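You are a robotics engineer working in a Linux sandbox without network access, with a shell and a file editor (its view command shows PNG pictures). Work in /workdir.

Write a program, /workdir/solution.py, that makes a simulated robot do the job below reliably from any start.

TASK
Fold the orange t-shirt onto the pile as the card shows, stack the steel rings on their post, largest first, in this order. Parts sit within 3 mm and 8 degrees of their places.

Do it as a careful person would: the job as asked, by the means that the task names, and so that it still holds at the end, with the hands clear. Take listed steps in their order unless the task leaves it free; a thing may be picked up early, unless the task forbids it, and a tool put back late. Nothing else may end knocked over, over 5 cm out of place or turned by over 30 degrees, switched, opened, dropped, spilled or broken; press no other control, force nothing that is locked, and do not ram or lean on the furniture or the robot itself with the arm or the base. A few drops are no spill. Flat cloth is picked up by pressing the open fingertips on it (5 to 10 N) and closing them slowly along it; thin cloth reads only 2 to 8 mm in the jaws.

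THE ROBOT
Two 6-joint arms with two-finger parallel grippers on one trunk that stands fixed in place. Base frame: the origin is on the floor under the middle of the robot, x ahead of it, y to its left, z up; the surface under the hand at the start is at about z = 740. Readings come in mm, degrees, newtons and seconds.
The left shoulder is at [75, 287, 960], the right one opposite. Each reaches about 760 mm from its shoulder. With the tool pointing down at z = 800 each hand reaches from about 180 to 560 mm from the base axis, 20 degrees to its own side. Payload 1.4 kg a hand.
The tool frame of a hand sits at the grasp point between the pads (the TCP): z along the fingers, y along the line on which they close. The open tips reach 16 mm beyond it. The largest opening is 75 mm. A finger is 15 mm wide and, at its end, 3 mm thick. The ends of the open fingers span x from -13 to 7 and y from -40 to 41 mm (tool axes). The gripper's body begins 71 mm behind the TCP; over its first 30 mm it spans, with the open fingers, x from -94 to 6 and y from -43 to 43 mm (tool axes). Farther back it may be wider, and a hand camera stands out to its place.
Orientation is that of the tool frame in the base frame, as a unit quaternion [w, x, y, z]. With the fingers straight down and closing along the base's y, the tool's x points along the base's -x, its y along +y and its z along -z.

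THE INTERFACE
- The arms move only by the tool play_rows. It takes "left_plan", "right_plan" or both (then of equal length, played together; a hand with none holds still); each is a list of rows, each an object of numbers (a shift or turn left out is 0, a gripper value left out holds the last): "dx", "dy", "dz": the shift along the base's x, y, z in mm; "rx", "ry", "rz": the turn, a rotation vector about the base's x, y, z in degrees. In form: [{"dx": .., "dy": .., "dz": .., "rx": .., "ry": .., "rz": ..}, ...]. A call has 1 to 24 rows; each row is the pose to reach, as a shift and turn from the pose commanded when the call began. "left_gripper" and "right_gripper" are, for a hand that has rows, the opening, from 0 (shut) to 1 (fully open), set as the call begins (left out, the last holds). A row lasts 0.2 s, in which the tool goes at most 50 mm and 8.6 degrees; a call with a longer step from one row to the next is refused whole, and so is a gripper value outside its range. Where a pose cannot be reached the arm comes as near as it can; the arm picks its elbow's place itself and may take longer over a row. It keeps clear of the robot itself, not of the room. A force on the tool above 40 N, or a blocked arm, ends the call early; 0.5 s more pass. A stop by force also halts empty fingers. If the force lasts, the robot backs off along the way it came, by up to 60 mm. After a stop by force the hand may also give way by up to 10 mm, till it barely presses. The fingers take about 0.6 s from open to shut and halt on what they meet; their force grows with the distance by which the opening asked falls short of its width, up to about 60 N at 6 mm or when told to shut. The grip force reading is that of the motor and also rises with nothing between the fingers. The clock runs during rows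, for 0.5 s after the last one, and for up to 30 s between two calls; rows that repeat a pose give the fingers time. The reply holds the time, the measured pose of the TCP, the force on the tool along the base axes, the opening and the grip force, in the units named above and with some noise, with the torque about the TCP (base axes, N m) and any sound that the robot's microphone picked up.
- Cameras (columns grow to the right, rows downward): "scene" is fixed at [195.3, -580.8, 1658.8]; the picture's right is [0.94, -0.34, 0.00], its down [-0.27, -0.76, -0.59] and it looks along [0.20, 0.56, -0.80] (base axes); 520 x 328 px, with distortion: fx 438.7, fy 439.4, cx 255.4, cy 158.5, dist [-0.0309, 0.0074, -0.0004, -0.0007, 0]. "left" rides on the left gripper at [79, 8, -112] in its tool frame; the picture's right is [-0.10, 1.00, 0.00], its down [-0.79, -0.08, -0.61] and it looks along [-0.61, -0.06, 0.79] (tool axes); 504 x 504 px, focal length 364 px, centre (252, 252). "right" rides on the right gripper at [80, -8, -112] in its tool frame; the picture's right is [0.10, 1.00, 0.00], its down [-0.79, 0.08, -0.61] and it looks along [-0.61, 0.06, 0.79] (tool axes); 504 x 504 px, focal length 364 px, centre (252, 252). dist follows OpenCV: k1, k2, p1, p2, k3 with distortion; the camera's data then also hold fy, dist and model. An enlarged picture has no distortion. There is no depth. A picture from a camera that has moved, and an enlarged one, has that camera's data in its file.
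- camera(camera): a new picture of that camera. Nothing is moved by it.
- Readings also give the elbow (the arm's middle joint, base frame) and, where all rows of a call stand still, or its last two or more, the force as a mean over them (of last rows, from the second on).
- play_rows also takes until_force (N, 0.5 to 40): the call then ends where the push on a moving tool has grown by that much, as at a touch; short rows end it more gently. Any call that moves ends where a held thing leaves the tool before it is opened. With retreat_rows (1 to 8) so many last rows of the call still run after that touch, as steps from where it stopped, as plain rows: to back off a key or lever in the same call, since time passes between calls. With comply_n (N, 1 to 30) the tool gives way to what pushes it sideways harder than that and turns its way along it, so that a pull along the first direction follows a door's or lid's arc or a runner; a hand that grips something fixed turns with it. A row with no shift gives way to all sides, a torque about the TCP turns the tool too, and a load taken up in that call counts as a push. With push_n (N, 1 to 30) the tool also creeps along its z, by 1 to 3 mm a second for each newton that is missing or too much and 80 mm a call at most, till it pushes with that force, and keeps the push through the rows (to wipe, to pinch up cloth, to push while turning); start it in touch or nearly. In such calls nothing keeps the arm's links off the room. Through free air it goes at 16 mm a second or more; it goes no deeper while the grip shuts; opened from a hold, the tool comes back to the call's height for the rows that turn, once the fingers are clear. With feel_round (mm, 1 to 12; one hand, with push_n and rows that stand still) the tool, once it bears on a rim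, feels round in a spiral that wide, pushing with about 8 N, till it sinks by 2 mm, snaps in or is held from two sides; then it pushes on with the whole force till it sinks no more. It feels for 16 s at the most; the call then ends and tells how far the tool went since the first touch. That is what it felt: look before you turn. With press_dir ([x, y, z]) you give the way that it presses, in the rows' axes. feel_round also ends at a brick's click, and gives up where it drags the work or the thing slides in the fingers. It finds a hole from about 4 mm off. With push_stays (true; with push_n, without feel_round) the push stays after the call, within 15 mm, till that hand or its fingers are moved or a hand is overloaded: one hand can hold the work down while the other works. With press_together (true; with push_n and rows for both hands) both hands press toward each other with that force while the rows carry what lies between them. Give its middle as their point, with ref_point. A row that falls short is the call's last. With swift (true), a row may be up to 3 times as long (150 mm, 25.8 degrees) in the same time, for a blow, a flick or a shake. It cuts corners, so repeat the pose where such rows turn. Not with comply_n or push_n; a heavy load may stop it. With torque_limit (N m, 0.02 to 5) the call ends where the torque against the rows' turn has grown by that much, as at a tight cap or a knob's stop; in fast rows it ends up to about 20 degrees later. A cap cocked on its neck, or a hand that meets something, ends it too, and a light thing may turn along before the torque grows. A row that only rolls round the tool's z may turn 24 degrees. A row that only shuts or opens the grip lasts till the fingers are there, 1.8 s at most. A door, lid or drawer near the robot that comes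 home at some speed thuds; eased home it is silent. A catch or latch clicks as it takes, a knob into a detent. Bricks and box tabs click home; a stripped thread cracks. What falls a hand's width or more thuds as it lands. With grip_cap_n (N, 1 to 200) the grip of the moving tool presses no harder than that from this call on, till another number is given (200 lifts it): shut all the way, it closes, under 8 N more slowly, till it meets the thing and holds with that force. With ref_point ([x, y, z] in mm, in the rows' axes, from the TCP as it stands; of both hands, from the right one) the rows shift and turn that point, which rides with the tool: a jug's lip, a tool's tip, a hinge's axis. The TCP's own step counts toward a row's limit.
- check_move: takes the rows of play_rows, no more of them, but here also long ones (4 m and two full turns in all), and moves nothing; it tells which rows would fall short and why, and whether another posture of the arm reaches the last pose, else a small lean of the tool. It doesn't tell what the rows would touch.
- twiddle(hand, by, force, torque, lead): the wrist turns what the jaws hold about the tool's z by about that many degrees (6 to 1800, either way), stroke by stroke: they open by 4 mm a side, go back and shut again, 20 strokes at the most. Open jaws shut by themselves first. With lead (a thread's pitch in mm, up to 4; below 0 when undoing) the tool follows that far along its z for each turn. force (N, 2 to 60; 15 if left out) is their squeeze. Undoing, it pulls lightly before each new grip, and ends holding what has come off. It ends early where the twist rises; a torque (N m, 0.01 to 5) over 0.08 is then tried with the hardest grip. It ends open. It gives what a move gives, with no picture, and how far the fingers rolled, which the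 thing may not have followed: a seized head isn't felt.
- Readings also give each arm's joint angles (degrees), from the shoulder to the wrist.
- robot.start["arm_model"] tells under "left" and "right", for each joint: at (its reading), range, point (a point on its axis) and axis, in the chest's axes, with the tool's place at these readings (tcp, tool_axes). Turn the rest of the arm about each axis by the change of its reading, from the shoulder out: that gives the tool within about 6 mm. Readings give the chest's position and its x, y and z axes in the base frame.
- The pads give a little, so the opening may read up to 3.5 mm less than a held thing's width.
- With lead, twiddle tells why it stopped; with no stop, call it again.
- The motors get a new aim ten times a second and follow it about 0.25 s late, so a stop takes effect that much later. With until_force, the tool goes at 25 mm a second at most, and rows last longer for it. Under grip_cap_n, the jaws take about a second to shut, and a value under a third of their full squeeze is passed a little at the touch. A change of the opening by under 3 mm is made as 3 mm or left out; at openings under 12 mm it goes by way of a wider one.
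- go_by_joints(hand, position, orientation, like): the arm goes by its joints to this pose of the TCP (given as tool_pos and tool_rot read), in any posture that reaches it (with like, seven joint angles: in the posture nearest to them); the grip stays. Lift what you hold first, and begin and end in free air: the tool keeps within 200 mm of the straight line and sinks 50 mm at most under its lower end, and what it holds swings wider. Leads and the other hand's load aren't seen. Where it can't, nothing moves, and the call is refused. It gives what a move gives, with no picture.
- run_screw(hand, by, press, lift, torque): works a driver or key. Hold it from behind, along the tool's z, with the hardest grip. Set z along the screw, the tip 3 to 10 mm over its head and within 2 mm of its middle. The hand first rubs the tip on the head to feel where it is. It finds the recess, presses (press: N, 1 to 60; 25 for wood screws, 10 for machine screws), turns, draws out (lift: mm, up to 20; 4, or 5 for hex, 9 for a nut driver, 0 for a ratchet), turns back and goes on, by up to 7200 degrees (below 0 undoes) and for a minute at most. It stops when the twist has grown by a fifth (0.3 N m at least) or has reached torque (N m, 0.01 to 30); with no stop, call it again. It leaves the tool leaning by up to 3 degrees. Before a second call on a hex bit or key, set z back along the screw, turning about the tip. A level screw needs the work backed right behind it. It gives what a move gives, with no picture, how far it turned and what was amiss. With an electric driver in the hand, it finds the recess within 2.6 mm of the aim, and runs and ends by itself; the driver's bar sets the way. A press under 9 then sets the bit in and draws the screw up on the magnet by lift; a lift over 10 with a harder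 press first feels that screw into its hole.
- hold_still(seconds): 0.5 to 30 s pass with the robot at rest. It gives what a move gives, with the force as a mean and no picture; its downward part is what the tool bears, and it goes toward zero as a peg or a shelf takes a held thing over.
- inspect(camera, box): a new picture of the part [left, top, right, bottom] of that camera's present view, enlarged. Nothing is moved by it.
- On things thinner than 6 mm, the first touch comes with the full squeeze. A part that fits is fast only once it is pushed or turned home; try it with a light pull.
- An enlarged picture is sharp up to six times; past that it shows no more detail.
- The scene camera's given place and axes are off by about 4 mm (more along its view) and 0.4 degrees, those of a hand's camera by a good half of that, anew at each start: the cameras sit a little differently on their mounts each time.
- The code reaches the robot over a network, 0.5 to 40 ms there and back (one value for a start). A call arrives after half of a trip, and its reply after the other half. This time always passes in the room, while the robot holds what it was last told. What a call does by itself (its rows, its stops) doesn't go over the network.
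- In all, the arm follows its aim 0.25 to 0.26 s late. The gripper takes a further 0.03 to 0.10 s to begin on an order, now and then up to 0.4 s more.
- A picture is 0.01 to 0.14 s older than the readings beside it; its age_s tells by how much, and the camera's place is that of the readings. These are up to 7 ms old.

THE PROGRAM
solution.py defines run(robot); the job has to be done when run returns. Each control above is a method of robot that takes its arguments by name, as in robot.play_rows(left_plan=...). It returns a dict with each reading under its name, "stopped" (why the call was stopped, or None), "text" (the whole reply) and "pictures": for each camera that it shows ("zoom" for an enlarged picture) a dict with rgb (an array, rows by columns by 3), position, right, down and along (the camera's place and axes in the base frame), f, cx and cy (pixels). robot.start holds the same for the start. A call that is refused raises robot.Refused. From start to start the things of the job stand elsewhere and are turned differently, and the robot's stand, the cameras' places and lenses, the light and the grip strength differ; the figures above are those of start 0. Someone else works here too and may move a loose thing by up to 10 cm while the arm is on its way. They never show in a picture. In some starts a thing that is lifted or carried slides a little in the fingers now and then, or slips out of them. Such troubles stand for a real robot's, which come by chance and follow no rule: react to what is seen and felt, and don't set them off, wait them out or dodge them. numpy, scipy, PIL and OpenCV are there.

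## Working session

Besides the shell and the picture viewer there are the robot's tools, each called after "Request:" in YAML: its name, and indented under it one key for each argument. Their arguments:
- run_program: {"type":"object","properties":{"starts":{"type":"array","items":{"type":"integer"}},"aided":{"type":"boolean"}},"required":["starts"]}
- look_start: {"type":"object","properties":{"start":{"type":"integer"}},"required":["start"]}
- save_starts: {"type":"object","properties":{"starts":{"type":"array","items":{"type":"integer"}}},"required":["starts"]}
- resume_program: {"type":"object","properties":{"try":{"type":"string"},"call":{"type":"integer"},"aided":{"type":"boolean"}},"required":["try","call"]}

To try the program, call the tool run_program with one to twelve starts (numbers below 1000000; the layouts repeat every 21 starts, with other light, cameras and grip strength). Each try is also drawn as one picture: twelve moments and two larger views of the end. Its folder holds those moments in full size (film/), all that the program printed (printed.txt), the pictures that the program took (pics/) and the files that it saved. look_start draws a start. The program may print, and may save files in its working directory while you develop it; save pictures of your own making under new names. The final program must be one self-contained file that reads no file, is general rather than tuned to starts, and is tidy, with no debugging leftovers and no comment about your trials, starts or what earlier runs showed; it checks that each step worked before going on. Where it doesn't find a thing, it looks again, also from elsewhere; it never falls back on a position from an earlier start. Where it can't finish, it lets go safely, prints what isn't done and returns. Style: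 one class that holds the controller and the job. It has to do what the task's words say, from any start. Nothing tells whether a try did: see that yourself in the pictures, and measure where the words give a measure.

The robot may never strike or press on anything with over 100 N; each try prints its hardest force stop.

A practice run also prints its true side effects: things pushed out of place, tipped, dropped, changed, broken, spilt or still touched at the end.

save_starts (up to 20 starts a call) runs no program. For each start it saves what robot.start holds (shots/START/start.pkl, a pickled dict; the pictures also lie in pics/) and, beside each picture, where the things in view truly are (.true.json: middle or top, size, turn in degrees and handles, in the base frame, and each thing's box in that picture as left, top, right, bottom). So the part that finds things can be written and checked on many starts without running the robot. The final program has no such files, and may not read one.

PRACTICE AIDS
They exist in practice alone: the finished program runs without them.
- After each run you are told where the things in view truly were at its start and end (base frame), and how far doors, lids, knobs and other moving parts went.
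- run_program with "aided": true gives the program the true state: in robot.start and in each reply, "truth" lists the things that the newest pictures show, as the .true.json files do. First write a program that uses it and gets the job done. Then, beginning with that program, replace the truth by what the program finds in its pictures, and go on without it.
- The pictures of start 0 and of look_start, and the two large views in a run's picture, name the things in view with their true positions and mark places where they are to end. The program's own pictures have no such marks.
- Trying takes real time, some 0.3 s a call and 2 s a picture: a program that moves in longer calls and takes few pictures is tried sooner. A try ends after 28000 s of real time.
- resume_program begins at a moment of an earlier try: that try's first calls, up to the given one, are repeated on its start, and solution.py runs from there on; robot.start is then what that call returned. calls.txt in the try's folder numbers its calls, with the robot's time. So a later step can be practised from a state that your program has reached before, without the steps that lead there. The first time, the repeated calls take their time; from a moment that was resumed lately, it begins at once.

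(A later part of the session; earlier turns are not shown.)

```bash
cd /workdir; cat dev/base.py dev/c.py dev/c3.py dev/r2.py mkc.sh ed.py fk.py; cat st.py
```

```text
# ---------------------------------------------------------------- dev
import os,sys,time,pickle
np.set_printoptions(precision=1, suppress=True, linewidth=170)
A=vec; rv=turn
def quiet(): sys.stdout=open('log.txt','w',buffering=1)
def startno(): return int(os.getcwd().split('start')[1].split('_')[0])
def save(name,rgb): cv2.imwrite(name,np.ascontiguousarray(rgb[...,::-1]))
def proj(pic,P):
    d=np.atleast_2d(P)-pic['position']
    z=d@pic['along']; x=d@pic['right']/z; y=d@pic['down']/z
    if 'dist' in pic:
        k1,k2,p1,p2,k3=pic['dist']; r2=x*x+y*y; g=1+k1*r2+k2*r2**2+k3*r2**3
        x,y=x*g+2*p1*x*y+p2*(r2+2*x*x),y*g+p1*(r2+2*y*y)+2*p2*x*y
    return np.c_[pic['f']*x+pic['cx'],pic.get('fy',pic['f'])*y+pic['cy']]
class Dev(Job):
    n=0; t0=time.time()
    def call(s,name,**a):
        r=Job.call(s,name,**a); s.n+=1
        if r.get('stopped'): print('STOP',s.n,r['stopped'])
        ex={k:v for k,v in r.items() if not k.startswith(('left_','right_','chest','stop','hardest')) and 'joints allow' not in k and 'own' not in k and k not in('clock','text','pictures','truth','arm_model','taken')}
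        if ex: print('NOTE',s.n,str(ex)[:300])
        return r
    def cam(s,c): return s.call('camera',camera=c)['pictures'][c]
    def zoom(s,box,c='scene'): return s.call('inspect',camera=c,box=[int(b) for b in box])['pictures']['zoom']
    def tcp(s,h): return np.array(s.state[h+'_tool_pos'],float)
    def truth(s,name):
        for t in s.state.get('truth',[]):
            if t['name']==name: return t
    def log(s,tag,h='left'):
        st=s.state; p,R=s.pose(h); g,G=s.pose(h,s.goal[h])
        print(f"[{s.n}] {tag} t={st['clock']} rt={time.time()-s.t0:.0f} tip={p} err={p-g} {turn_of(R@G.T)} z={R[:,2].round(2).tolist()} F={st[h+'_force']} o={st[h+'_opening']}",flush=True)
    def check(s,name):
        d={k:v for k,v in s.__dict__.items() if k!='robot'}; d['state']={k:v for k,v in s.state.items() if k!='pictures'}
        pickle.dump(d,open(f'ck_{name}.pkl','wb')); print('CHECK',name,s.n)
    @classmethod
    def resume(c,robot,path):
        s=c.__new__(c); s.__dict__.update(pickle.load(open(path,'rb'))); s.robot=robot; s.state.update(robot.start); return s
class C(Dev):
    k=0; tag=''
    def T(s):
        t=s.truth('orange t-shirt'); s.lastT=t or getattr(s,'lastT',None); return s.lastT
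    def tl(s,pose=None):
        t=s.T(); P=np.array(t['own_corners']+[t['neck']],float)
        if pose is not None: P[:,:2]=s.local(pose,P)
        return (P-[0,0,740]).astype(int).tolist(),'top',t['top_z']-740
    def keep(s,name,view):
        s.k+=1; pickle.dump(dict(view,rgb=view['rgb'].astype(np.uint8),truth=s.state.get('truth'),poses={h:s.pose(h) for h in HANDS},shirt=s.shirt,pile=s.pile),open(f'v{s.k:03d}_{name}.pkl','wb'))
    def look(s,c,box=None):
        v=Job.look(s,c,box); s.keep(s.tag+c,v); return v
    def snapshot(s,name,hands=HANDS):
        ims=[s.cam(h)['rgb'][:330] for h in hands]; save(name+'.png',np.vstack(ims)[::-1,::-1])
    def top(s,view,name,z,xs=(150,710),ys=(0,450),base=740,marks=()):
        im=s.from_above(view,view['rgb'],z,xs,ys)[0].clip(0,255).astype(np.uint8).copy()
        for pose,outline in marks:
            o,ax=s.frame(pose); P=o[:2]+outline@ax[:2,:2].T-[xs[0],ys[0]]; cv2.polylines(im,[np.int32(P[:,::-1])],True,(0,0,255),1)
        im=im[::-1,::-1].copy(); cv2.putText(im,f"top {s.T()['top_z']-base:.0f}",(5,len(im)-8),0,.9,(0,0,255),2); save(name+'.png',im)
    no=0
    def overview(s,y):
        v=Job.overview(s,y); s.top(v,f'o{s.no}',748); print(f'o{s.no}',*s.tl()); s.no+=1; return v
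    def follow_shirt(s):
        v=Job.follow_shirt(s); P=s.local(s.shirt,s.ground(v,s.rim(v),745)); P=P[(P[:,1]<0)&(P[:,1]>-200)]
        print('  shirt',s.shirt,'fold',[int(-P[abs(P[:,0]-u)<8,1].min(initial=0)) for u in (20,140,260,340,400)]); return v
    def measure(s,*a):
        p,z,r=Job.measure(s,*a); P=s.local(p,r); P=P[abs(P[:,1])<190]
        us=np.linspace(-z[0]/2+20,z[0]/2-35,5)
        print('  box',p,z,'ends',np.percentile(P[:,0],(1,99)),'L',[int(P[abs(P[:,0]-u)<8,1].max(initial=0)) for u in us],'R',[int(-P[abs(P[:,0]-u)<8,1].min(initial=0)) for u in us]); return p,z,r
    def fit_part(s,v,outline,pose,spot):
        r=Job.fit_part(s,v,outline,pose,spot); print('  cuff',r if r is None else s.local(pose,r)-spot); return r
    def true_pose(s):
        t=s.T(); c=np.array(t['own_corners']); o=(c[0]+c[1])/2; return A(*o[:2],heading(t['neck']-o))
    def fit_outline(s,*a,**k):
        r=Job.fit_outline(s,*a,**k); print('  outline',r[0],r[1].ravel()); return r
    def take_edge(s,*a):
        r=Job.take_edge(s,*a); s.snapshot(s.tag+'0'); print('  held',r,*s.tl(a[0])); return r
    def left_behind(s,*a):
        r=Job.left_behind(s,*a); print('  behind',a[0],r); return r
    def near_pile(s,yaw):
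        r=Job.near_pile(s,yaw); print('  near',yaw,r if r is None else (s.local(s.tp,r),round(r[2]-s.tp[2],1))); return r
    def sight_pile(s):
        Job.sight_pile(s); print('pile2',s.pile,'true',s.tp,'err',s.local(s.tp,s.pile),round(s.pile[2]-s.tp[2],1))
    def brief(s,tag,hands):
        print(f'  [{s.n}] {tag} t={s.state["clock"]} rt={time.time()-s.t0:.0f}',*[f"| {s.pose(h)[0]} e{s.miss(h)} z{s.pose(h)[1][:2,2].round(1)} Fz{s.state[h+'_force'][2]} o{s.opening(h)}" for h in hands])
    def touch_down(s,t,*a,**k):
        r=Job.touch_down(s,t,*a,**k); s.brief(f'down {list(s.drag.values())}',t); return r
    def pinch(s,t,*a):
        if s.tag in('h','t'): s.snapshot(s.tag+'p')
        r=Job.pinch(s,t,*a); s.brief('shut',t)
        return r
    def corner(s,*a):
        r=Job.corner(s,*a); print('  corner',r,end=''); return r
    def shove(s,*a):
        Job.shove(s,*a); print('  shoved',a); s.brief('up',[a[0]])
    def fold_hem(s,hem,*a):
        s.check('hem'); s.tag='h'; s.ref=hem; r=Job.fold_hem(s,hem,*a); s.tag=''; return r
    def turn_over(s,*a):
        s.check('turn'); s.tag='t'; s.ref=s.tp; s.ref0=a[0]; print('  turn',a); r=Job.turn_over(s,*a); s.tag=''; return r
    def carry(s,*a,**k):
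        r=Job.carry(s,*a,**k); s.brief('carried',HANDS)
        if len(a[0])==3 and k.get('hold') and s.tag=='t': s.nl=getattr(s,'nl','')+'l'; s.snapshot('t'+s.nl); print('  lifted',*s.tl(s.ref0))
        if k.get('hold')==3: s.snapshot('t1'); print('  hang',*s.tl(s.ref))
        return r
    def let_go(s,hands,*a):
        s.brief('laid',hands)
        if len(hands)==2 and s.tag:
            s.snapshot(s.tag+'2'); print('  laid',*s.tl(s.ref))
        Job.let_go(s,hands,*a)
        if len(hands)==2 and s.tag: s.snapshot(s.tag+'3'); print('  freed',*s.tl(s.ref))
    def fold_side(s,side,cuff):
        r=Job.fold_side(s,side,cuff); s.cam('left'); print('  turned',side,r,*s.tl(s.shirt)); return r
    def rect(s,tag):
        s.cam('right'); t=s.T(); print(' ',tag,'top',t['top_z']-782,s.local(s.tp,np.array(t['corners'])).astype(int).tolist(),'neck',s.tl(s.tp)[0][4])
    def smooth(s):
        s.tag='pat'; Job.smooth(s); s.tag=''
    def pat(s,*a):
        r=Job.pat(s,*a); s.rect(f'pat {a} {r:.0f}'); return r
    def stroke(s,*a):
        s.snapshot('s0',['right']); Job.stroke(s,*a); s.rect('stroked'); s.snapshot('s1',['right'])
    rn=0
    def over(s,place):
        v=Job.over(s,place)
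        if s.tag!='p':
            x,y=s.pile[:2].astype(int); s.top(v,f'res{s.rn}',800,(x-170,x+170),(y-170,y+170),782); s.rn+=1
            t=s.T(); print('RESULT rect',s.local(s.tp,np.array(t['corners'])).astype(int).tolist(),'own',*s.tl(s.tp),'pile',s.tp)
        return v
    rec=[]
    def drive(s,goals,width=None,hold=0,force=FREE):
        q0={h:s.joints(h) for h in goals}; l0=dict(s.load); r=Job.drive(s,goals,width,hold,force)
        for h in goals: s.rec.append(dict(n=s.n,h=h,q0=q0[h],way=np.array(goals[h]),hold=hold,force=s.load[h],before=l0[h],sent=s.sent[h],q=s.joints(h),ok=r,F=s.state[h+'_force'],sag=s.sag(h,goals[h][-1],s.load[h])))
        return r
    def print_in(s,*a):
        r=Job.print_in(s,*a); print('  print',r); return r
    def find_pile(s):
        s.tag='p'; Job.find_pile(s); s.tag=''; print('pile',s.pile,'true',s.tp,'err',s.local(s.tp,s.pile),round(s.pile[2]-s.tp[2],1))
    def call(s,name,**a):
        r=Dev.call(s,name,**a)
        for t in r.get('truth',[]):
            if t['name'].startswith('folded') and t['centre'][2]>765: s.tp=A(*t['centre'][:2],t['yaw']+90)
        return r
    def side_view(s):
        x,y=s.pile[:2]; s.park('right'); s.travel({'left':(A(x+10,y+200,825),attitude(-90,0,35))},OPEN,hold=1); save('side.png',s.cam('left')['rgb'][60:400][::-1,::-1])

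import traceback
def run(robot):
    quiet(); b=C(robot); k=startno()//21%12
    CV=[(0,29,50,6,26),(20,29,50,0,26),(-25,31,50,10,26)]
    b.o=dict(short=70,hemlean=-10,bite=70,tilt=12,inside=16,slide=.5,lean=28,low=26,
             release=[(50,4,28),(30,6,0),(36,8,14)][k%3],stroke=[(34,22,13,9,14),(30,17,8,4,12)][k//3%2],
             near=-132,hang=186,dip=(18,30)[k%2],end=45,bulge=1.4,
             cuff={-1:CV[k%3],1:CV[(k+1+k//6)%3]},
             pats=[((65,0),(-82,0)),((65,0),(-82,26),(-82,-26))][k//6]); print(b.o)
    try:
        try: b.fold_shirt(); b.bend=52; b.over(b.perch); b.side_view()
        except Unfinished as e: print('UNFINISHED',e); b.tag=''; b.let_go(HANDS,FREE,60)
    except Exception: print(traceback.format_exc())
H='right'
class R2(Dev):
    def keep(s,name,view): 
        s.k+=1; pickle.dump(dict(view,rgb=view['rgb'].astype(np.uint8),rot=s.pose(H)[1],truth=s.state.get('truth'),post=s.post,opening=s.opening(H)),open(f'v{s.k:03d}_{name}.pkl','wb'))
    def look(s,c,box=None):
        v=Job.look(s,c,box); s.keep('zoom' if box else c,v); return v
    def tr(s,size): return [A(*t['centre'],t['tilt']) for t in s.state.get('truth',[]) if 'ring' in t['name'] and t['size'][0]==size]
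    def survey(s,vp):
        Job.survey(s,vp); print('survey',s.plate,[(int(r['size']),r['centre'][:2].astype(int).tolist(),round(float(r['score']),2)) for r in s.loose])
    def fit_ring(s,v,size,*a):
        r=Job.fit_ring(s,v,size,*a); print(f'  ring v{s.k}',r[0],r[1],round(r[2],2),'true',s.tr(size)); return r
    def fit_plate(s,*a):
        r=Job.fit_plate(s,*a); print('  plate',r[0],np.degrees(r[1][:2,2]),round(r[2],2)); return r
    def sight_hole(s,size):
        r=Job.sight_hole(s,size)
        if r: t=s.tr(size); print('  HOLE mouth',r[0],'way',r[1],'tilt',r[2],'miss',s.miss(H),'F',s.state['right_force'],'TOP',t and t[0][:3]+r[1]-6*UP)
        return r
    def best_grasp(s,ring):
        r=Job.best_grasp(s,ring); print('PICK',ring['size'],ring['centre'],r[0],r[1],round((heading(r[2][:,1])-90-s.bearing(r[0],ring['centre'])+180)%360-180)); return r
    def pick_ring(s,ring):
        r=Job.pick_ring(s,ring); s.log(f'picked {r}',r[0] if r else H); return r
    def touch_down(s,t,*a,**k):
        Job.touch_down(s,t,*a,**k)
        for h in t: s.log('down',h)
    def is_stacked(s,*a):
        r=Job.is_stacked(s,*a); s.log(f'STACKED {a} {r}',H); return r
def run(robot):
    quiet(); b=R2(robot); b.k=0
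    b.park('left'); b.travel({H:(A(300,-200,990),attitude(0))},0); b.cam(H); T=b.state['truth']; b.cam('scene')
    t=max([t for t in T+b.state['truth']+robot.start['truth'] if t['name'].startswith('folded')],key=lambda t:t['centre'][2]); b.pile=(A(*t['centre'][:2],0),rv([0,0,t['yaw']+90]))
    try: b.stack_rings()
    except Unfinished as e: print('UNFINISHED',e)
#!/bin/bash
cd /workdir; ./mk.sh src/00_head.py src/10_motion.py src/20_sight.py src/30_cloth_sight.py src/35_fold.py src/40_rings.py dev/base.py dev/c.py "$@"
def sub(path,a,b,n=1):
    s=open(path).read(); assert s.count(a)>=1,(path,a); open(path,'w').write(s.replace(a,b) if n==0 else s.replace(a,b,n))
def cut(path,start,end,new):
    s=open(path).read(); i=s.index(start); j=s.index(end,i) if end else len(s); open(path,'w').write(s[:i]+new+s[j:])
H,M,V,S,F,R,C='src/00_head.py','src/10_motion.py','src/20_sight.py','src/30_cloth_sight.py','src/35_fold.py','src/40_rings.py','dev/c.py'
import cv2
def pic(s,c):
    if c=='scene':
        p=dict(st['pictures']['scene']); return p
    j=s.j; tcp,rot=s.p[c]; sg=S.SIDE[c]
    ax=rot@np.array([[-.1*sg,1,0],[-.79,-.08*sg,-.61],[-.61,-.06*sg,.79]]).T; eye=tcp+rot@[79,8*sg,-112]
    im=np.full((504,504,3),190,np.uint8); v=dict(eye=eye,axes=ax,f=364,centre=np.array([251.5,251.5]))
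    t=[t for t in st['truth'] if t['name']=='orange t-shirt'][0]; C=np.array(t['own_corners']); o=(C[0]+C[1])/2; yaw=S.heading(t['neck']-o)
    s.nb=getattr(s,'nb',0)+(c=='left' and tcp[2]>1000)
    out=S.SHIRT if s.nb<3 else S.BOX*[440,185]+[220,0] if s.nb<5 else S.BOX*[225,185]+[170,-70]
    uv=np.dstack(np.meshgrid(np.arange(504.),np.arange(504.))); G=j.ground(v,uv,743); P=j.local([o[0],o[1],yaw],G)
    m=cv2.fillPoly(np.zeros((1000,1000),np.uint8),[np.int32(out+300)],1); m=cv2.remap(m,np.float32(P[...,0]+300),np.float32(P[...,1]+300),0)
    im[m>0]=(230,120,50)
    G=j.ground(v,uv,782); P=j.local([290,-150,3],G)
    if c=='right' or tcp[1]<-20:
        im[(abs(P[...,0])<110)&(abs(P[...,1])<90)]=(230,120,50); Q=P+[12,0]; im[(np.hypot(Q[...,0],Q[...,1])<36)&(Q[...,0]*Q[...,1]>0)]=(250,220,60)
    return dict(rgb=im,position=eye,right=ax[:,0],down=ax[:,1],along=ax[:,2],f=364,cx=252,cy=252)
R.camera=lambda s,camera: dict(s.st,stopped=None,pictures={camera:pic(s,camera)})
R.inspect=lambda s,camera,box: dict(s.st,stopped=None,pictures={'zoom':pic(s,camera)})
pr=R.play_rows
def play(s,**a):
    r=pr(s,**a)
    for h in S.HANDS:
        if h+'_gripper' in a: s.st[h+'_opening']=r[h+'_opening']=max(3,75*a[h+'_gripper'])
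    return dict(r,text='')
R.play_rows=play

lb=S.Job.left_behind; cnt=[0]
def lbf(s,*a):
    lb(s,*a); cnt[0]+=1; return cnt[0]==1
S.Job.left_behind=lbf
import sys,glob,re,ast,numpy as np
for d in sorted(glob.glob(f'runs/{sys.argv[1]}_start*')):
    L=open(d+'/log.txt').read(); o=eval(L.split('\n')[0])
    g=lambda tag:[(np.array(ast.literal_eval(m[0])),m[1]) for m in re.findall(tag+r'.*?(\[\[.*?\]\]) top ([\d.]+)',L)]
    s=d[-4:]+' '
    t=g('turned')
    if len(t)>1: s+=f"cuffs R{t[-1][0][3][1]:4d} L{-t[-1][0][2][1]:4d} top{t[-1][1][:-2]} | "
    f=g('  freed'); l=g('  laid')
    if f: P=f[0][0]; s+=f"hem R{P[0][0]-P[4][0]:4d} L{P[1][0]-P[4][0]:4d} | "
    m=re.search(r'turn \(array.*?\), np.float64\(([\d.]+)\), np.float64\(([\d.]+)',L)
    if m: s+=f"len {float(m[1]):.0f} w {2*float(m[2]):.0f} "
    for n in (4,5,6):
        x=g(f'\no{n}')
        if x: P=x[0][0]; u=P[4][:2]-(P[2][:2]+P[3][:2])/2; last=P
    h=g('  held')
    if len(h)>1: P=h[1][0]; s+=f"| pinched hem {P[0][0]} {P[1][0]} neck {P[4][0]} "
    h=g('  hang')
    if h: P=h[0][0]; s+=f"| hang z {P[0][2]} {P[1][2]} n {P[4][2]} cuffs {P[2][2]} {P[3][2]} "
    m=re.findall(r'RESULT rect (\[\[.*?\]\]) own (\[\[.*?\]\]) top ([\d.]+)',L)
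    if m:
        R,P=np.array(ast.literal_eval(m[-1][0])),np.array(ast.literal_eval(m[-1][1])); u=np.sort(R[:,0]); v=np.sort(R[:,1])
        s+=f"| fold {u[0]} {u[1]} far {u[2]} {u[3]} v {v[0]} {v[1]} {v[2]} {v[3]} hem {P[0][0]} {P[1][0]} neck {P[4][0]},{P[4][1]} top {float(m[-1][2])-42:.0f}"
    print(s); print('    ',{k:v for k,v in o.items() if k in sys.argv[2].split(',')})
```

```bash
cd /workdir; for s in 2180; do echo == $s; awk '/^survey/{f=1} f' runs/033_start$s/log.txt | grep -v "^  plate\|^  ring" | cut -c1-210 | head -75; done
```

```text
== 2180
survey (array([ 489.8, -130.9,  748. ]), 1.3118529319763184) [(58, [533, -226], 1.23), (31, [591, -145], 1.1), (40, [515, -51], 0.62), (40, [509, -61], 1.21), (58, [526, -332], 1.16), (31, [580, -151], 1.09)]
PICK 58.0 [ 533. -226.  746.] right 0 40
[200] down t=316.9 rt=2219 tip=[ 521.5 -223.6  741. ] err=[ 1.3 -1.   2.3] [-0.  -0.2 -0.2] z=[0.0, -0.0, -1.0] F=[0.2, -2.1, 4.5] o=74.9
[202] picked ('right', 0) t=320.3 rt=2224 tip=[ 523.8 -218.9  856.9] err=[ 3.5  3.6 -3.1] [ 0.5 -0.8  0. ] z=[0.01, 0.01, -1.0] F=[-5.4, -1.3, -1.5] o=56.4
  HOLE mouth [-6.1  0.3 18.5] way [-7.8  5.5 -9.2] tilt [ 0.6 -1.9  0. ] miss [ 2.7 -1.8 -8.1] F [3.9, 0.9, -2.1] TOP [ 480.2 -132.5  809.8]
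  HOLE mouth [-6.   0.  18.7] way [ 0.8  0.1 -4.9] tilt [ 0.3 -1.7  0. ] miss [ 0.5 -1.5 -4.7] F [-0.5, 0.4, -1.6] TOP [ 480.8 -130.9  810.1]
  HOLE mouth [-6.1  0.5 18.8] way [-1.9 -1.2 -1.8] tilt [-0.5 -0.7  0. ] miss [ 3.2  1.6 19. ] F [4.0, 0.1, 9.3] TOP [ 481.1 -131.2  810.2]
  HOLE mouth [-6.5  0.1 19.1] way [-2.2  2.3 -9.3] tilt [ 0.2 -0.4  0. ] miss [ 1.  -1.3 -7.3] F [0.5, 0.2, -1.4] TOP [ 482.8 -130.7  809.7]
  HOLE mouth [-6.1  0.3 18.6] way [ 0.9  0.8 -9.7] tilt [-0.4 -0.6  0. ] miss [-1.1 -0.5  1.3] F [1.2, 0.1, -1.0] TOP [ 481.9 -131.2  809.3]
  HOLE mouth [-6.1  0.2 18.9] way [ 0.6 -1.2 -2.9] tilt [ 0.1 -1.1  0. ] miss [-0.8  0.7 -2.4] F [0.0, 0.4, -2.2] TOP [ 481.6 -131.2  810.1]
  HOLE mouth [-5.9 -0.1 18.4] way [-2.2 -2.2 -2.4] tilt [-1.3 -0.7  0. ] miss [ 3.   1.4 18.7] F [3.2, 1.0, 9.3] TOP [ 480.8 -132.2  809.6]
  HOLE mouth [-6.1  0.  18.7] way [-2.9  1.9 -7.3] tilt [-0.2 -1.5  0. ] miss [ 0.4  0.  -8.9] F [-0.2, 0.5, -1.7] TOP [ 481.1 -131.1  809.7]
  HOLE mouth [-5.8 -0.1 18.6] way [ 0.9  0.2 -9.5] tilt [-0.5 -0.8  0. ] miss [-0.1  0.3  1.4] F [-0.4, 0.3, -0.8] TOP [ 481.9 -130.8  809.5]
  HOLE mouth [-6.2 -0.1 18.5] way [-1.4 -1.3 -2.2] tilt [-1.1 -0.6  0. ] miss [ 2.3  1.3 19. ] F [1.7, 1.1, 8.0] TOP [ 481.6 -131.3  809.8]
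  HOLE mouth [-5.9 -0.1 18.8] way [ -0.7   0.4 -11.6] tilt [ 0.3 -0.7  0. ] miss [-0.7  1.  -4.7] F [-0.3, 0.6, -1.1] TOP [ 481.3 -131.6  809.4]
  HOLE mouth [-5.9  0.1 18.6] way [-0.  -1.5 -6.6] tilt [-0.2 -1.   0. ] miss [-0.3  1.8 -1.4] F [-0.1, -0.4, -1.1] TOP [ 482.  -131.5  809.4]
  HOLE mouth [-6.1  0.1 18.5] way [ 2.   0.1 -3. ] tilt [-0.3 -0.8  0. ] miss [-1.5  0.  -3.1] F [-0.9, 0.7, -1.3] TOP [ 482.  -130.9  810. ]
  HOLE mouth [-6.2 -0.1 18.8] way [-1.  3. -6.] tilt [-0.5 -0.2  0. ] miss [ 1.1 -2.9  0.2] F [-0.1, 1.3, -1.3] TOP [ 482. -131.  810.]
  HOLE mouth [-6.   0.1 18.7] way [-2.3  2.  -6.9] tilt [-0.4 -0.8  0. ] miss [ 2.  -2.1  0.9] F [-0.2, 0.9, -1.0] TOP [ 481.7 -131.   810.1]
  HOLE mouth [-6.   0.1 18.6] way [-2.7 -4.6 -6.8] tilt [-0.3 -0.6  0. ] miss [2.4 4.2 0.9] F [-0.5, 0.5, -1.8] TOP [ 481.3 -131.6  810.2]
  HOLE mouth [-5.9  0.  18.5] way [ -1.5   0.4 -10.1] tilt [-0.7 -1.   0. ] miss [1.2 0.2 3.7] F [-1.3, 0.2, -0.9] TOP [ 481.5 -130.6  809.9]
  HOLE mouth [-6.2 -0.  18.8] way [-4.9 -1.6 -2.2] tilt [-1.8 -0.4 -0. ] miss [ 3.5  2.3 19.3] F [3.7, 0.4, 10.1] TOP [ 481.1 -131.6  809.8]
[247] down t=384.9 rt=2409 tip=[396.5  -3.9 743.1] err=[-2.7 -0.8  2.5] [-0.5  0.5 -0. ] z=[-0.01, -0.01, -1.0] F=[-0.4, 2.1, 8.0] o=56.2
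PICK 58.0 [400.   -2.4 746. ] right 0 0
[256] down t=395.8 rt=2425 tip=[398.7  -1.2 743.5] err=[-1.3  1.2  3.3] [ 0.1 -0.1  0. ] z=[0.0, 0.0, -1.0] F=[-1.1, -0.7, 4.7] o=74.9
[258] picked ('right', 0) t=398.7 rt=2439 tip=[403.8  -2.4 850.3] err=[ 3.8 -0.  -9.7] [ 0.1 -0.1  0. ] z=[0.0, 0.0, -1.0] F=[0.2, 0.0, -3.2] o=55.9
  HOLE mouth [-2.5  0.2 17.7] way [ 2.5  2.6 -5.5] tilt [-0.  -0.6  0. ] miss [ -2.4  -0.4 -10.4] F [0.7, 0.0, -1.9] TOP [ 481.5 -131.4  809.5]
  HOLE mouth [-2.8  0.4 18.1] way [-2.9 -5.3 -7.6] tilt [-0.7  0.5 -0. ] miss [ 3.9  2.9 -1.2] F [0.6, 0.7, -2.2] TOP [ 481.1 -131.3  809.4]
  HOLE mouth [-2.7  0.1 17.7] way [-2.2  0.6 -7.3] tilt [-0.3  0.8 -0. ] miss [ 2.4 -0.9  1.1] F [-0.8, -0.5, -1.6] TOP [ 481.8 -131.4  809.7]
  HOLE mouth [-2.4  0.3 18.1] way [ 2.7 -1.1 -6.2] tilt [-0.4  0.8 -0. ] miss [-2.1  1.6  0.3] F [0.3, 0.2, -1.1] TOP [ 481.7 -131.1  809.8]
  HOLE mouth [-2.8  0.7 17.6] way [ 2.2  2.5 -7. ] tilt [-0.3 -0.3  0. ] miss [-3.4 -3.2  0.7] F [0.0, 0.3, -1.3] TOP [ 481.2 -131.5  810. ]
  HOLE mouth [-2.6 -0.1 17.6] way [ 1.   0.2 -3.1] tilt [-0.5 -0.2 -0. ] miss [-0.3  0.5 -2.7] F [-0.4, 0.3, -1.3] TOP [ 482.  -131.8  809.9]
  HOLE mouth [-2.5  0.  18. ] way [-1.4 -1.2 -2.6] tilt [-1.7 -0.2 -0. ] miss [ 2.5  1.5 19.2] F [5.0, -0.2, 10.4] TOP [ 481.6 -132.2  809.4]
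  HOLE mouth [-2.5  0.2 17.7] way [ 2.1  3.6 -6.8] tilt [-0.2  0.7 -0. ] miss [-0.2 -0.9 -8.4] F [4.9, 1.2, -3.5] TOP [ 482.1 -131.4  809.2]
  HOLE mouth [-2.4  0.2 17.9] way [-0.5 -0.8 -9.1] tilt [-0.6  1.  -0. ] miss [ 1.1 -1.2 -0.5] F [1.0, 1.6, -0.5] TOP [ 482.5 -130.8  809.9]
  HOLE mouth [-2.5 -0.  17.7] way [-2.4 -1.8 -2.7] tilt [-1.6  0.7 -0. ] miss [ 1.3  1.4 19.3] F [3.8, 1.1, 10.3] TOP [ 481.6 -131.8  809.3]
  HOLE mouth [-2.6  0.5 17.8] way [ 0.6  2.8 -5.3] tilt [ 0.2  0.4 -0. ] miss [  0.3  -1.3 -10. ] F [4.8, 1.8, -2.7] TOP [ 481.6 -132.2  809.7]
  HOLE mouth [-2.5  0.1 17.8] way [  1.7   0.1 -10.2] tilt [-0.6  0.4 -0. ] miss [-1.  -1.6  0.4] F [0.2, 0.5, -1.2] TOP [ 481.7 -130.9  809.8]
  HOLE mouth [-2.6 -0.1 17.5] way [-0.7 -0.3 -6.1] tilt [-0.6 -0.3 -0. ] miss [0.3 0.4 0.2] F [0.5, 0.2, -1.1] TOP [ 481.3 -131.3  809.9]
  HOLE mouth [-2.7 -0.  17.7] way [-1.5 -0.8 -2.6] tilt [-2.2  0.4 -0. ] miss [ 0.9  2.1 19.4] F [3.6, 0.3, 11.2] TOP [ 481.5 -131.8  809.4]
  HOLE mouth [-2.5  0.4 17.6] way [ 2.7  1.5 -9. ] tilt [-0.5  0.5 -0. ] miss [-0.7 -0.2 -6.8] F [5.8, 1.3, -2.5] TOP [ 482.7 -131.5  809. ]
  HOLE mouth [-2.6  0.2 17.8] way [ 1.6 -3.2 -9.2] tilt [-0.2  0.2 -0. ] miss [-1.5  1.1 -0.2] F [-0.1, 0.6, -1.4] TOP [ 481.6 -131.2  809.8]
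  HOLE mouth [-2.6  0.3 17.9] way [-2.7  1.1 -5.8] tilt [-0.4  0.3 -0. ] miss [ 2.4 -1.1 -0.3] F [0.9, 0.1, -1.3] TOP [ 481.3 -131.9  809.2]
  HOLE mouth [-2.7  0.2 18. ] way [ 2.7  0.2 -6.4] tilt [-0.1  0.5 -0. ] miss [-2.4 -0.4  0.4] F [-0.6, 0.2, -0.7] TOP [ 481.7 -131.8  809.6]
  HOLE mouth [-2.5 -0.1 17.7] way [ 1.1 -1.1 -3.5] tilt [-0.8  0.5 -0. ] miss [-1.5  1.6 -2.5] F [-1.5, -0.8, -2.6] TOP [ 482.1 -131.1  809.5]
  HOLE mouth [-2.3  0.3 17.6] way [ 0.3 -1.8 -2.9] tilt [-1.8 -0.2 -0. ] miss [ 1.3  0.8 19.3] F [2.9, 2.2, 9.0] TOP [ 481.3 -131.8  809.1]
[307] down t=476.9 rt=2682 tip=[399.7  -2.9 742.9] err=[0.4 0.2 2.3] [ 0.2 -0.4 -0.3] z=[0.01, 0.0, -1.0] F=[-4.1, -2.9, 4.6] o=55.9
PICK 58.0 [400.   -2.4 746. ] right 0 0
[315] down t=486.4 rt=2701 tip=[401.4  -3.7 743.4] err=[ 0.6  0.6 -0.1] [ 0.2 -0.3 -0. ] z=[0.0, 0.0, -1.0] F=[-3.8, -3.1, 4.4] o=74.6
[317] picked ('right', 0) t=489.8 rt=2723 tip=[405.   -0.9 851.8] err=[ 4.2  3.4 -8.2] [ 0.5 -0.5  0.3] z=[0.01, 0.01, -1.0] F=[1.0, 0.0, -3.9] o=55.6
  HOLE mouth [-2.   0.  17.7] way [ -0.8   1.3 -11.9] tilt [-0.3  0.4 -0. ] miss [ 1.8  0.8 -4.7] F [2.4, 0.1, -1.0] TOP [ 481.2 -131.7  809.1]
  HOLE mouth [-2.1  0.2 17.8] way [  0.4  -0.6 -10. ] tilt [-0.7 -0.1 -0. ] miss [ 0.2 -1.2  1.6] F [0.5, 0.2, -1.4] TOP [ 481.4 -130.6  809. ]
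  HOLE mouth [-1.7  0.  17.8] way [-1.3 -1.6 -2.7] tilt [-2.2 -0.1 -0. ] miss [ 1.8  1.2 19.6] F [2.7, 1.2, 9.3] TOP [ 480.7 -131.6  809.3]
  HOLE mouth [-2.   0.3 18. ] way [ 1.3  5.  -7.1] tilt [ 0.1 -0.5  0. ] miss [-0.9 -3.1 -9. ] F [0.9, -0.7, -2.3] TOP [ 480.3 -132.   809.9]
  HOLE mouth [-1.7  0.2 18. ] way [ 0.1  1.  -8.4] tilt [-0.1 -0.  -0. ] miss [ 1.8 -3.1 -0.6] F [1.2, 0.2, -1.8] TOP [ 482.1 -132.   808.6]
  HOLE mouth [-2.   0.1 17.6] way [-1.2  0.7 -2.3] tilt [-1.8  0.  -0. ] miss [ 0.5  2.7 19.2] F [3.5, 0.6, 10.5] TOP [ 481.8 -132.3  809.7]
  HOLE mouth [-2.1  0.  17.8] way [-0.1  4.3 -6.4] tilt [ 0.3 -0.1  0. ] miss [ 1.7 -3.4 -8.9] F [5.8, 1.8, -2.5] TOP [ 480.9 -131.7  809.6]
  HOLE mouth [-2.2 -0.1 18.2] way [ 3.7 -3.1 -6.8] tilt [ 0.1 -0.5  0. ] miss [-3.   0.6 -2.9] F [-0.9, -0.2, -0.5] TOP [ 481.7 -132.1  809.2]
  HOLE mouth [-1.6  0.1 17.8] way [ 2.5 -0.2 -5.3] tilt [-0.1 -0.4  0. ] miss [-1.9 -0.1 -0.9] F [0.6, -0.5, -1.1] TOP [ 481.5 -132.2  809.7]
  HOLE mouth [-2.1  0.1 17.6] way [-1.5  0.9 -6. ] tilt [-0.5  0.2 -0. ] miss [ 1.6 -0.2  0.3] F [0.8, 0.6, -0.7] TOP [ 481.5 -131.1  810. ]
  HOLE mouth [-2.2  0.4 17.7] way [-3.9 -0.8 -7.1] tilt [-0.5  0.1 -0. ] miss [3.5 0.5 1. ] F [0.5, 0.0, -1.7] TOP [ 481.1 -131.8  808.9]
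  HOLE mouth [-2.  0. 18.] way [-2.5 -1.1 -9.1] tilt [-0.9  0.5 -0. ] miss [2.7 1.9 3.2] F [-0.3, 0.2, -1.1] TOP [ 481.5 -131.1  808.9]
  HOLE mouth [-1.9 -0.  17.9] way [-1.6 -3.6 -6.3] tilt [-0.8  0.7 -0. ] miss [1.5 3.2 0.2] F [-0.8, 0.3, -2.0] TOP [ 481.4 -131.6  809.7]
  HOLE mouth [-2.   0.1 17.6] way [-0.1 -0.1 -9.3] tilt [-0.7  0.4 -0. ] miss [0.1 0.2 3.1] F [-0.1, -0.2, -2.4] TOP [ 481.9 -131.1  809.7]
  HOLE mouth [-2.   0.1 17.5] way [-1.3 -0.8 -2.5] tilt [-2.3  0.6 -0. ] miss [ 1.3  1.3 19.5] F [3.7, 0.2, 10.3] TOP [ 481.7 -131.8  809.5]
  HOLE mouth [-2.   0.2 18. ] way [  1.8   3.3 -11.5] tilt [-0.3  0.8 -0. ] miss [ 0.3 -1.6 -5.5] F [1.6, 0.2, -1.1] TOP [ 481.8 -130.7  809.5]
  HOLE mouth [-1.9 -0.1 18. ] way [ -0.5  -0.1 -10.2] tilt [-1.   0.9 -0. ] miss [ 1.3 -1.   1.9] F [-0.2, 0.4, -1.4] TOP [ 482.5 -131.1  809.8]
  HOLE mouth [-2.1 -0.1 17.9] way [-0.2 -0.4 -2.7] tilt [-2.4  0.6 -0. ] miss [-0.7  1.5 19.3] F [4.1, -0.3, 9.9] TOP [ 481.8 -131.4  809.3]
[362] down t=557.5 rt=2919 tip=[397.9  -4.  742.9] err=[-1.4 -0.9  2.2] [-0.2  0.3 -0.1] z=[-0.0, -0.0, -1.0] F=[1.5, 2.5, 9.5] o=55.6
survey (array([ 485.8, -131.4,  746. ]), 1.3879597187042236) [(58, [404, -14], 1.32), (31, [593, -145], 1.0), (49, [520, -51], 0.76), (40, [508, -61], 1.19), (49, [525, -331], 1.18), (40, [577, -152], 1.08)]
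PICK 58.0 [404. -14. 746.] right 0 20
[374] down t=586.1 rt=2976 tip=[397.6  -1.7 744. ] err=[1.2 1.1 0.6] [ 0.1 -0.5  0. ] z=[0.01, 0.0, -1.0] F=[1.0, 2.2, 4.7] o=74.9
[376] picked ('right', 0) t=589.5 rt=2990 tip=[402.7  -1.2 854.4] err=[ 6.4  1.6 -5.6] [ 0.8 -0.4 -0.3] z=[0.01, 0.01, -1.0] F=[0.5, 0.3, -3.2] o=57.2
  HOLE mouth [-1.   0.1 17.7] way [ 5.9  4.  -3.2] tilt [-0.1 -0.5  0. ] miss [ -3.5  -3.4 -12.5] F [3.5, 1.1, -1.4] TOP [ 481.9 -131.   809.8]
  HOLE mouth [-1.   0.1 17.7] way [ 2.7  3.2 -4.1] tilt [-1.2 -0.5  0. ] miss [-2.5 -4.3 -4.7] F [0.4, 0.6, -1.6] TOP [ 481.7 -130.8  809.9]
```

```bash
cd /workdir; for s in 2234; do echo == $s; awk '/^survey/{f=1} f' runs/033_start$s/log.txt | grep -v "^  plate\|^  ring" | cut -c1-170 | head -60; done
```

```text
== 2234
survey (array([492.4, -85.5, 748. ]), 88.78501892089844) [(40, [505, -270], 1.25), (58, [594, -144], 1.18), (49, [644, 78], 1.14), (31, [580, -263], 1.13), (49, [631, 64]
PICK 58.0 [ 594. -144.  746.] right 22 0
[194] down t=264.5 rt=2146 tip=[ 585.6 -132.1  745.6] err=[-1.7 -1.2  2.5] [-0.2  0.3 -0.1] z=[0.35, 0.1, -0.93] F=[-5.7, -1.3, 4.7] o=75.0
[196] picked ('right', 22) t=268.0 rt=2152 tip=[ 585.9 -132.2  846.4] err=[ -1.5  -1.2 -13.6] [-0.2  1.1  0.1] z=[0.34, 0.1, -0.93] F=[-0.7, 0.5, -4.3] o=57.3
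[202] down t=275.6 rt=2162 tip=[427.   21.4 749. ] err=[-6.  -5.2  0.9] [-0.3  0.2 -1.3] z=[0.37, -0.0, -0.93] F=[-2.3, -2.9, 1.3] o=57.3
PICK 58.0 [430.   26.5 746. ] right 0 80
[211] down t=289.5 rt=2180 tip=[420.8  27.6 746.5] err=[2.4 2.5 0.7] [ 0.1 -0.1 -0. ] z=[0.0, 0.0, -1.0] F=[2.6, 1.6, 2.1] o=75.0
[213] picked ('right', 0) t=292.8 rt=2185 tip=[424.6  27.9 856.2] err=[ 6.2  2.8 -3.8] [ 0.2 -0.3 -0. ] z=[0.0, 0.0, -1.0] F=[0.4, 0.4, -2.8] o=57.5
  HOLE mouth [-1.8 -1.4 19.6] way [-0.6 -0.9 -6.2] tilt [ 0.7 -3.8  0.1] miss [  0.5   0.3 -11. ] F [-0.2, 0.9, -1.5] TOP [480.4 -80.9 810.8]
  HOLE mouth [-1.8 -1.2 19.4] way [ 3.  -3.5 -1.5] tilt [0.2 0.  0. ] miss [-1.3  1.1 -6.7] F [0.5, -0.2, -1.9] TOP [480.  -81.5 810.5]
  HOLE mouth [-1.7 -1.2 19.5] way [-1.   1.7 -1.5] tilt [-0.   0.2 -0. ] miss [ 1.  -1.4 -4.4] F [0.6, 1.0, -1.6] TOP [480.  -81.3 810.5]
  HOLE mouth [-1.9 -1.3 19.4] way [ 1.8  0.5 -5.3] tilt [-0.2  0.3 -0. ] miss [-1.8 -0.4 -0.8] F [-1.2, -0.2, -1.0] TOP [480.8 -81.5 810.7]
  HOLE mouth [-2.  -1.  19.8] way [-1.2 -0.3 -4.2] tilt [-0.5  0.5 -0. ] miss [ 0.9  0.2 -1.6] F [0.5, 0.8, -1.6] TOP [479.8 -81.3 810.8]
  HOLE mouth [-1.7 -1.6 19.6] way [-4.5 -1.4 -1.6] tilt [-2.2  0.5 -0.1] miss [ 3.   1.9 18.4] F [2.4, 0.1, 9.0] TOP [479.5 -81.4 810.4]
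  HOLE mouth [-2.2 -1.4 19.6] way [ 3.1  3.6 -3.8] tilt [ 1.1 -4.5  0.1] miss [ -3.8  -2.7 -11.5] F [-4.1, -2.2, -2.9] TOP [481.1 -81.4 810.2]
  HOLE mouth [-1.9 -1.2 19.9] way [ 1.8 -0.4 -9.9] tilt [-0.6  1.1 -0. ] miss [ 0.7 -1.7  2.1] F [0.1, 0.5, -1.5] TOP [479.8 -81.4 810.1]
  HOLE mouth [-1.7 -1.3 19.6] way [ 0.9 -1.3 -5.9] tilt [-0.9  0.9 -0. ] miss [-0.7  1.1 -0.2] F [-0.1, 0.6, -0.7] TOP [479.9 -81.3 810.1]
  HOLE mouth [-1.7 -1.3 19.6] way [ 0.  -1.  -5.2] tilt [-0.8  1.  -0. ] miss [ 0.1  1.3 -0.8] F [-0.3, -0.1, -1.6] TOP [480.  -81.  810.8]
  HOLE mouth [-1.9 -1.2 19.8] way [-1.7 -1.8 -1.6] tilt [-2.2  1.  -0.1] miss [ 1.3  0.9 18.6] F [1.7, 0.1, 8.2] TOP [480.3 -81.8 810.4]
  HOLE mouth [-2.  -1.5 19.8] way [ 1.5  3.  -3.4] tilt [ 1.  -4.3  0.1] miss [ -1.5  -4.2 -11.9] F [-3.8, -1.9, -2.6] TOP [480.5 -81.  810.6]
  HOLE mouth [-1.9 -1.3 19.8] way [ 2.1  0.8 -8. ] tilt [-0.8  1.2 -0. ] miss [-0.4 -0.5 -0.1] F [-0.2, 1.2, -0.6] TOP [480.1 -81.2 811. ]
  HOLE mouth [-2.2 -1.4 19.9] way [-1.6 -1.2 -8.3] tilt [-0.5  1.2 -0. ] miss [1.5 1.4 2.6] F [-0.3, 0.3, -0.8] TOP [480.4 -81.2 810.7]
  HOLE mouth [-1.8 -0.9 19.7] way [-0.6  0.9 -5.9] tilt [-0.8  1.  -0. ] miss [ 0.7 -1.2 -0.5] F [-0.3, 0.1, -1.5] TOP [480.4 -81.1 811.1]
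  HOLE mouth [-2.  -1.6 19.5] way [-2.9  0.1 -1.5] tilt [-2.2  1.3 -0.1] miss [ 1.8  1.6 18.5] F [1.0, -0.5, 7.0] TOP [480.1 -81.9 810.5]
  HOLE mouth [-1.7 -1.5 19.3] way [ 0.7  2.3 -3.3] tilt [ 0.7 -4.2  0.1] miss [ -1.5  -1.1 -12.5] F [-4.3, -1.8, -2.6] TOP [480.7 -80.7 810.7]
  HOLE mouth [-1.9 -1.3 19.9] way [ 1.8 -3.9 -7.5] tilt [-0.4  0.9 -0. ] miss [0.9 1.4 0.1] F [-0.3, 0.7, -1.9] TOP [479.8 -80.9 810.5]
  HOLE mouth [-1.7 -1.1 20. ] way [ 0.6  0.3 -5. ] tilt [-0.4  0.8 -0. ] miss [-0.7 -0.7 -1.2] F [-0.5, 0.9, -2.0] TOP [479.6 -81.7 811. ]
  HOLE mouth [-1.7 -1.6 19.5] way [-0.4 -0.3 13.1] tilt [-0.5  1.  -0. ] miss [0.9 0.9 4.9] F [-0.3, -0.6, -1.2] TOP [479.6 -81.3 811.1]
[263] STACKED (58.0, 0.0) True t=369.5 rt=2361 tip=[487.3 -80.1 858.6] err=[ 3.6  2.3 -1.4] [ 0.2 -0.4  0.2] z=[0.01, 0.0, -1.0] F=[-0.8, 0.2, -2.2] o=74.3
PICK 49.0 [644.  78. 746.] left 38 20
[269] picked None t=381.0 rt=2380 tip=[ 269.2 -329.5  958.4] err=[-0.8  0.5 -1.6] [-0.3  1.   0.5] z=[-0.02, -0.01, -1.0] F=[1.7, 1.7, 1.1] o=74.3
survey (array([484.3, -80.8, 746.9]), 89.36128234863281) [(40, [502, -267], 1.25), (31, [577, -260], 1.14), (49, [639, 80], 0.84), (49, [631, 65], 1.08), (40, [504, -274]
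PICK 49.0 [631.  65. 746.] left 38 0
[281] down t=412.0 rt=2433 tip=[628.8  73.8 754.2] err=[-0.   0.7  2.5] [-0.1 -0.   0.2] z=[0.57, -0.23, -0.79] F=[-4.5, 1.9, 4.4] o=70.6
[283] picked ('left', 38) t=415.4 rt=2439 tip=[624.7  76.6 848.5] err=[ -4.1   3.5 -11.5] [0.5 1.  0.1] z=[0.56, -0.23, -0.8] F=[0.7, 0.4, -2.3] o=47.6
[288] down t=422.3 rt=2450 tip=[401.4  -7.8 755.3] err=[-1.1  0.4  2.7] [-0.5 -0.7 -0.1] z=[0.3, -0.55, -0.78] F=[-2.4, 2.2, 1.1] o=47.6
PICK 49.0 [400.   -3.5 746. ] right 0 0
[299] down t=437.2 rt=2469 tip=[407.7  20.  743.4] err=[5.3 4.4 1.9] [ 0.5 -0.8  0.1] z=[0.01, 0.01, -1.0] F=[3.8, 3.8, 6.1] o=70.8
[301] picked ('right', 0) t=439.9 rt=2474 tip=[409.3  21.8 859.6] err=[ 6.9  6.2 -0.4] [ 1.  -0.4 -0. ] z=[0.02, 0.03, -1.0] F=[-0.1, -0.1, -1.9] o=46.9
  HOLE mouth [ 3.9 -0.3 19.2] way [ 4.9 -3.2 -7.6] tilt [ 1.1 -2.6  0.1] miss [-1.1 -0.7 -9.6] F [1.9, 0.0, -0.6] TOP [479.9 -81.2 811.4]
  HOLE mouth [ 3.8 -0.7 19.2] way [ -0.7  -3.8 -12.4] tilt [ 0.  -0.3  0. ] miss [2.1 1.5 4. ] F [0.2, 0.5, -0.8] TOP [480.3 -80.8 810.6]
  HOLE mouth [ 4.  -0.4 19.8] way [-1.9  0.7 -7.9] tilt [-0.  -0.1  0. ] miss [ 1.5 -0.8  2.3] F [1.1, 0.0, -0.1] TOP [480.1 -81.3 811.1]
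  HOLE mouth [ 4.2 -0.9 19.2] way [ 1.9 -0.2 -7.4] tilt [ 0.6 -2.2  0. ] miss [-1.8 -0.   0.8] F [-2.6, 0.4, -0.7] TOP [479.9 -81.2 811.6]
  HOLE mouth [ 3.9 -0.6 19.2] way [-0.5  1.  -4.4] tilt [ 0.2 -0.6  0. ] miss [ 0.5 -0.7 -1.3] F [0.9, 0.4, -0.1] TOP [480.5 -81.  811.6]
  HOLE mouth [ 3.8 -0.7 19.5] way [-2.7 -0.  -0.6] tilt [-0.7 -1.6  0. ] miss [ 2.3  1.8 17.5] F [2.2, 0.0, 6.6] TOP [480.3 -82.  811.4]
  HOLE mouth [ 3.9 -0.6 19.4] way [ 2.1 -3.2 -8.9] tilt [ 1.3 -1.5  0. ] miss [ 1.9 -0.8 -5.3] F [2.6, 0.7, -2.4] TOP [480.1 -81.2 811.1]
  HOLE mouth [ 3.8 -0.8 19.3] way [-0.7 -2.9 -6.2] tilt [ 1.  -1.7  0. ] miss [ 1.4  0.2 -2.9] F [0.0, 0.2, -0.1] TOP [480.3 -80.9 811.8]
  HOLE mouth [ 3.8 -0.8 19.5] way [ 1.  -2.1 -6.3] tilt [ 0.8 -1.8  0. ] miss [-0.9  2.1  0.3] F [0.2, 0.0, -0.6] TOP [480.  -81.1 811.7]
  HOLE mouth [ 4.1 -1.2 19.1] way [ 1.6 -0.3 -6.8] tilt [ 1.  -2.1  0. ] miss [-1.1 -0.   0.6] F [-1.5, -0.7, -0.2] TOP [480.6 -81.3 811.2]
  HOLE mouth [ 3.7 -0.5 19.6] way [-2.   1.  -6.7] tilt [ 0.3 -0.3  0. ] miss [ 1.1 -0.5  1.1] F [0.2, 0.2, -0.4] TOP [480.  -81.  811.3]
  HOLE mouth [ 3.9 -0.5 19.3] way [ 2.3 -1.4 -5.8] tilt [ 0.9 -2.3  0.1] miss [-1.9  1.1 -0.5] F [-0.4, 1.7, -0.1] TOP [480.3 -81.4 811.2]
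  HOLE mouth [ 4.3 -0.8 19.3] way [-0.5 -1.1 -6.6] tilt [ 0.9 -1.6  0. ] miss [0.6 0.9 0.7] F [-1.0, 0.5, -1.4] TOP [480.5 -81.1 811.4]
  HOLE mouth [ 4.2 -0.9 19.1] way [-1.6 -1.7 -0.8] tilt [-1.3 -2.3  0. ] miss [ 1.3  1.1 17.3] F [4.0, 0.7, 7.5] TOP [480.4 -81.7 811.2]
  HOLE mouth [ 3.9 -1.2 20.4] way [  0.7  -5.  -11. ] tilt [ 1.1 -1.1  0. ] miss [ 3.1  1.5 -3. ] F [5.1, 1.7, -2.1] TOP [479.7 -81.  810. ]
  HOLE mouth [ 3.7 -0.4 19.4] way [ 0.7 -1.1 -9. ] tilt [ 1.  -1.6  0. ] miss [ 0.5 -1.7 -0.2] F [1.5, 1.0, -0.8] TOP [480.7 -81.1 812. ]
  HOLE mouth [ 4.  -0.5 19.6] way [-0.8  0.6 -6.9] tilt [ 0.3 -0.3  0. ] miss [ 0.5 -0.4  0.9] F [0.3, 1.1, -1.1] TOP [480.2 -80.4 811.1]
  HOLE mouth [ 4.1 -0.6 19.4] way [-0.7  0.7 13.9] tilt [-0.3 -0.5  0. ] miss [-0.3  0.2  3.6] F [-0.2, 0.5, -0.1] TOP [479.3 -81.3 811.9]
[346] STACKED (49.0, 12.0) True t=514.1 rt=2661 tip=[492.8 -79.3 866. ] err=[9.2 3.2 6. ] [ 0.8 -2.  -0.1] z=[0.03, 0.01, -1.0] F=[-0.2, -0.6, -0.5] o=75.0
PICK 40.0 [ 502. -267.  746.] right 0 20
[352] down t=524.0 rt=2679 tip=[ 505.1 -259.6  745. ] err=[6.2 1.4 1.4] [ 0.2 -0.9  0.1] z=[0.02, 0.0, -1.0] F=[1.1, -0.8, 1.4] o=62.1
```

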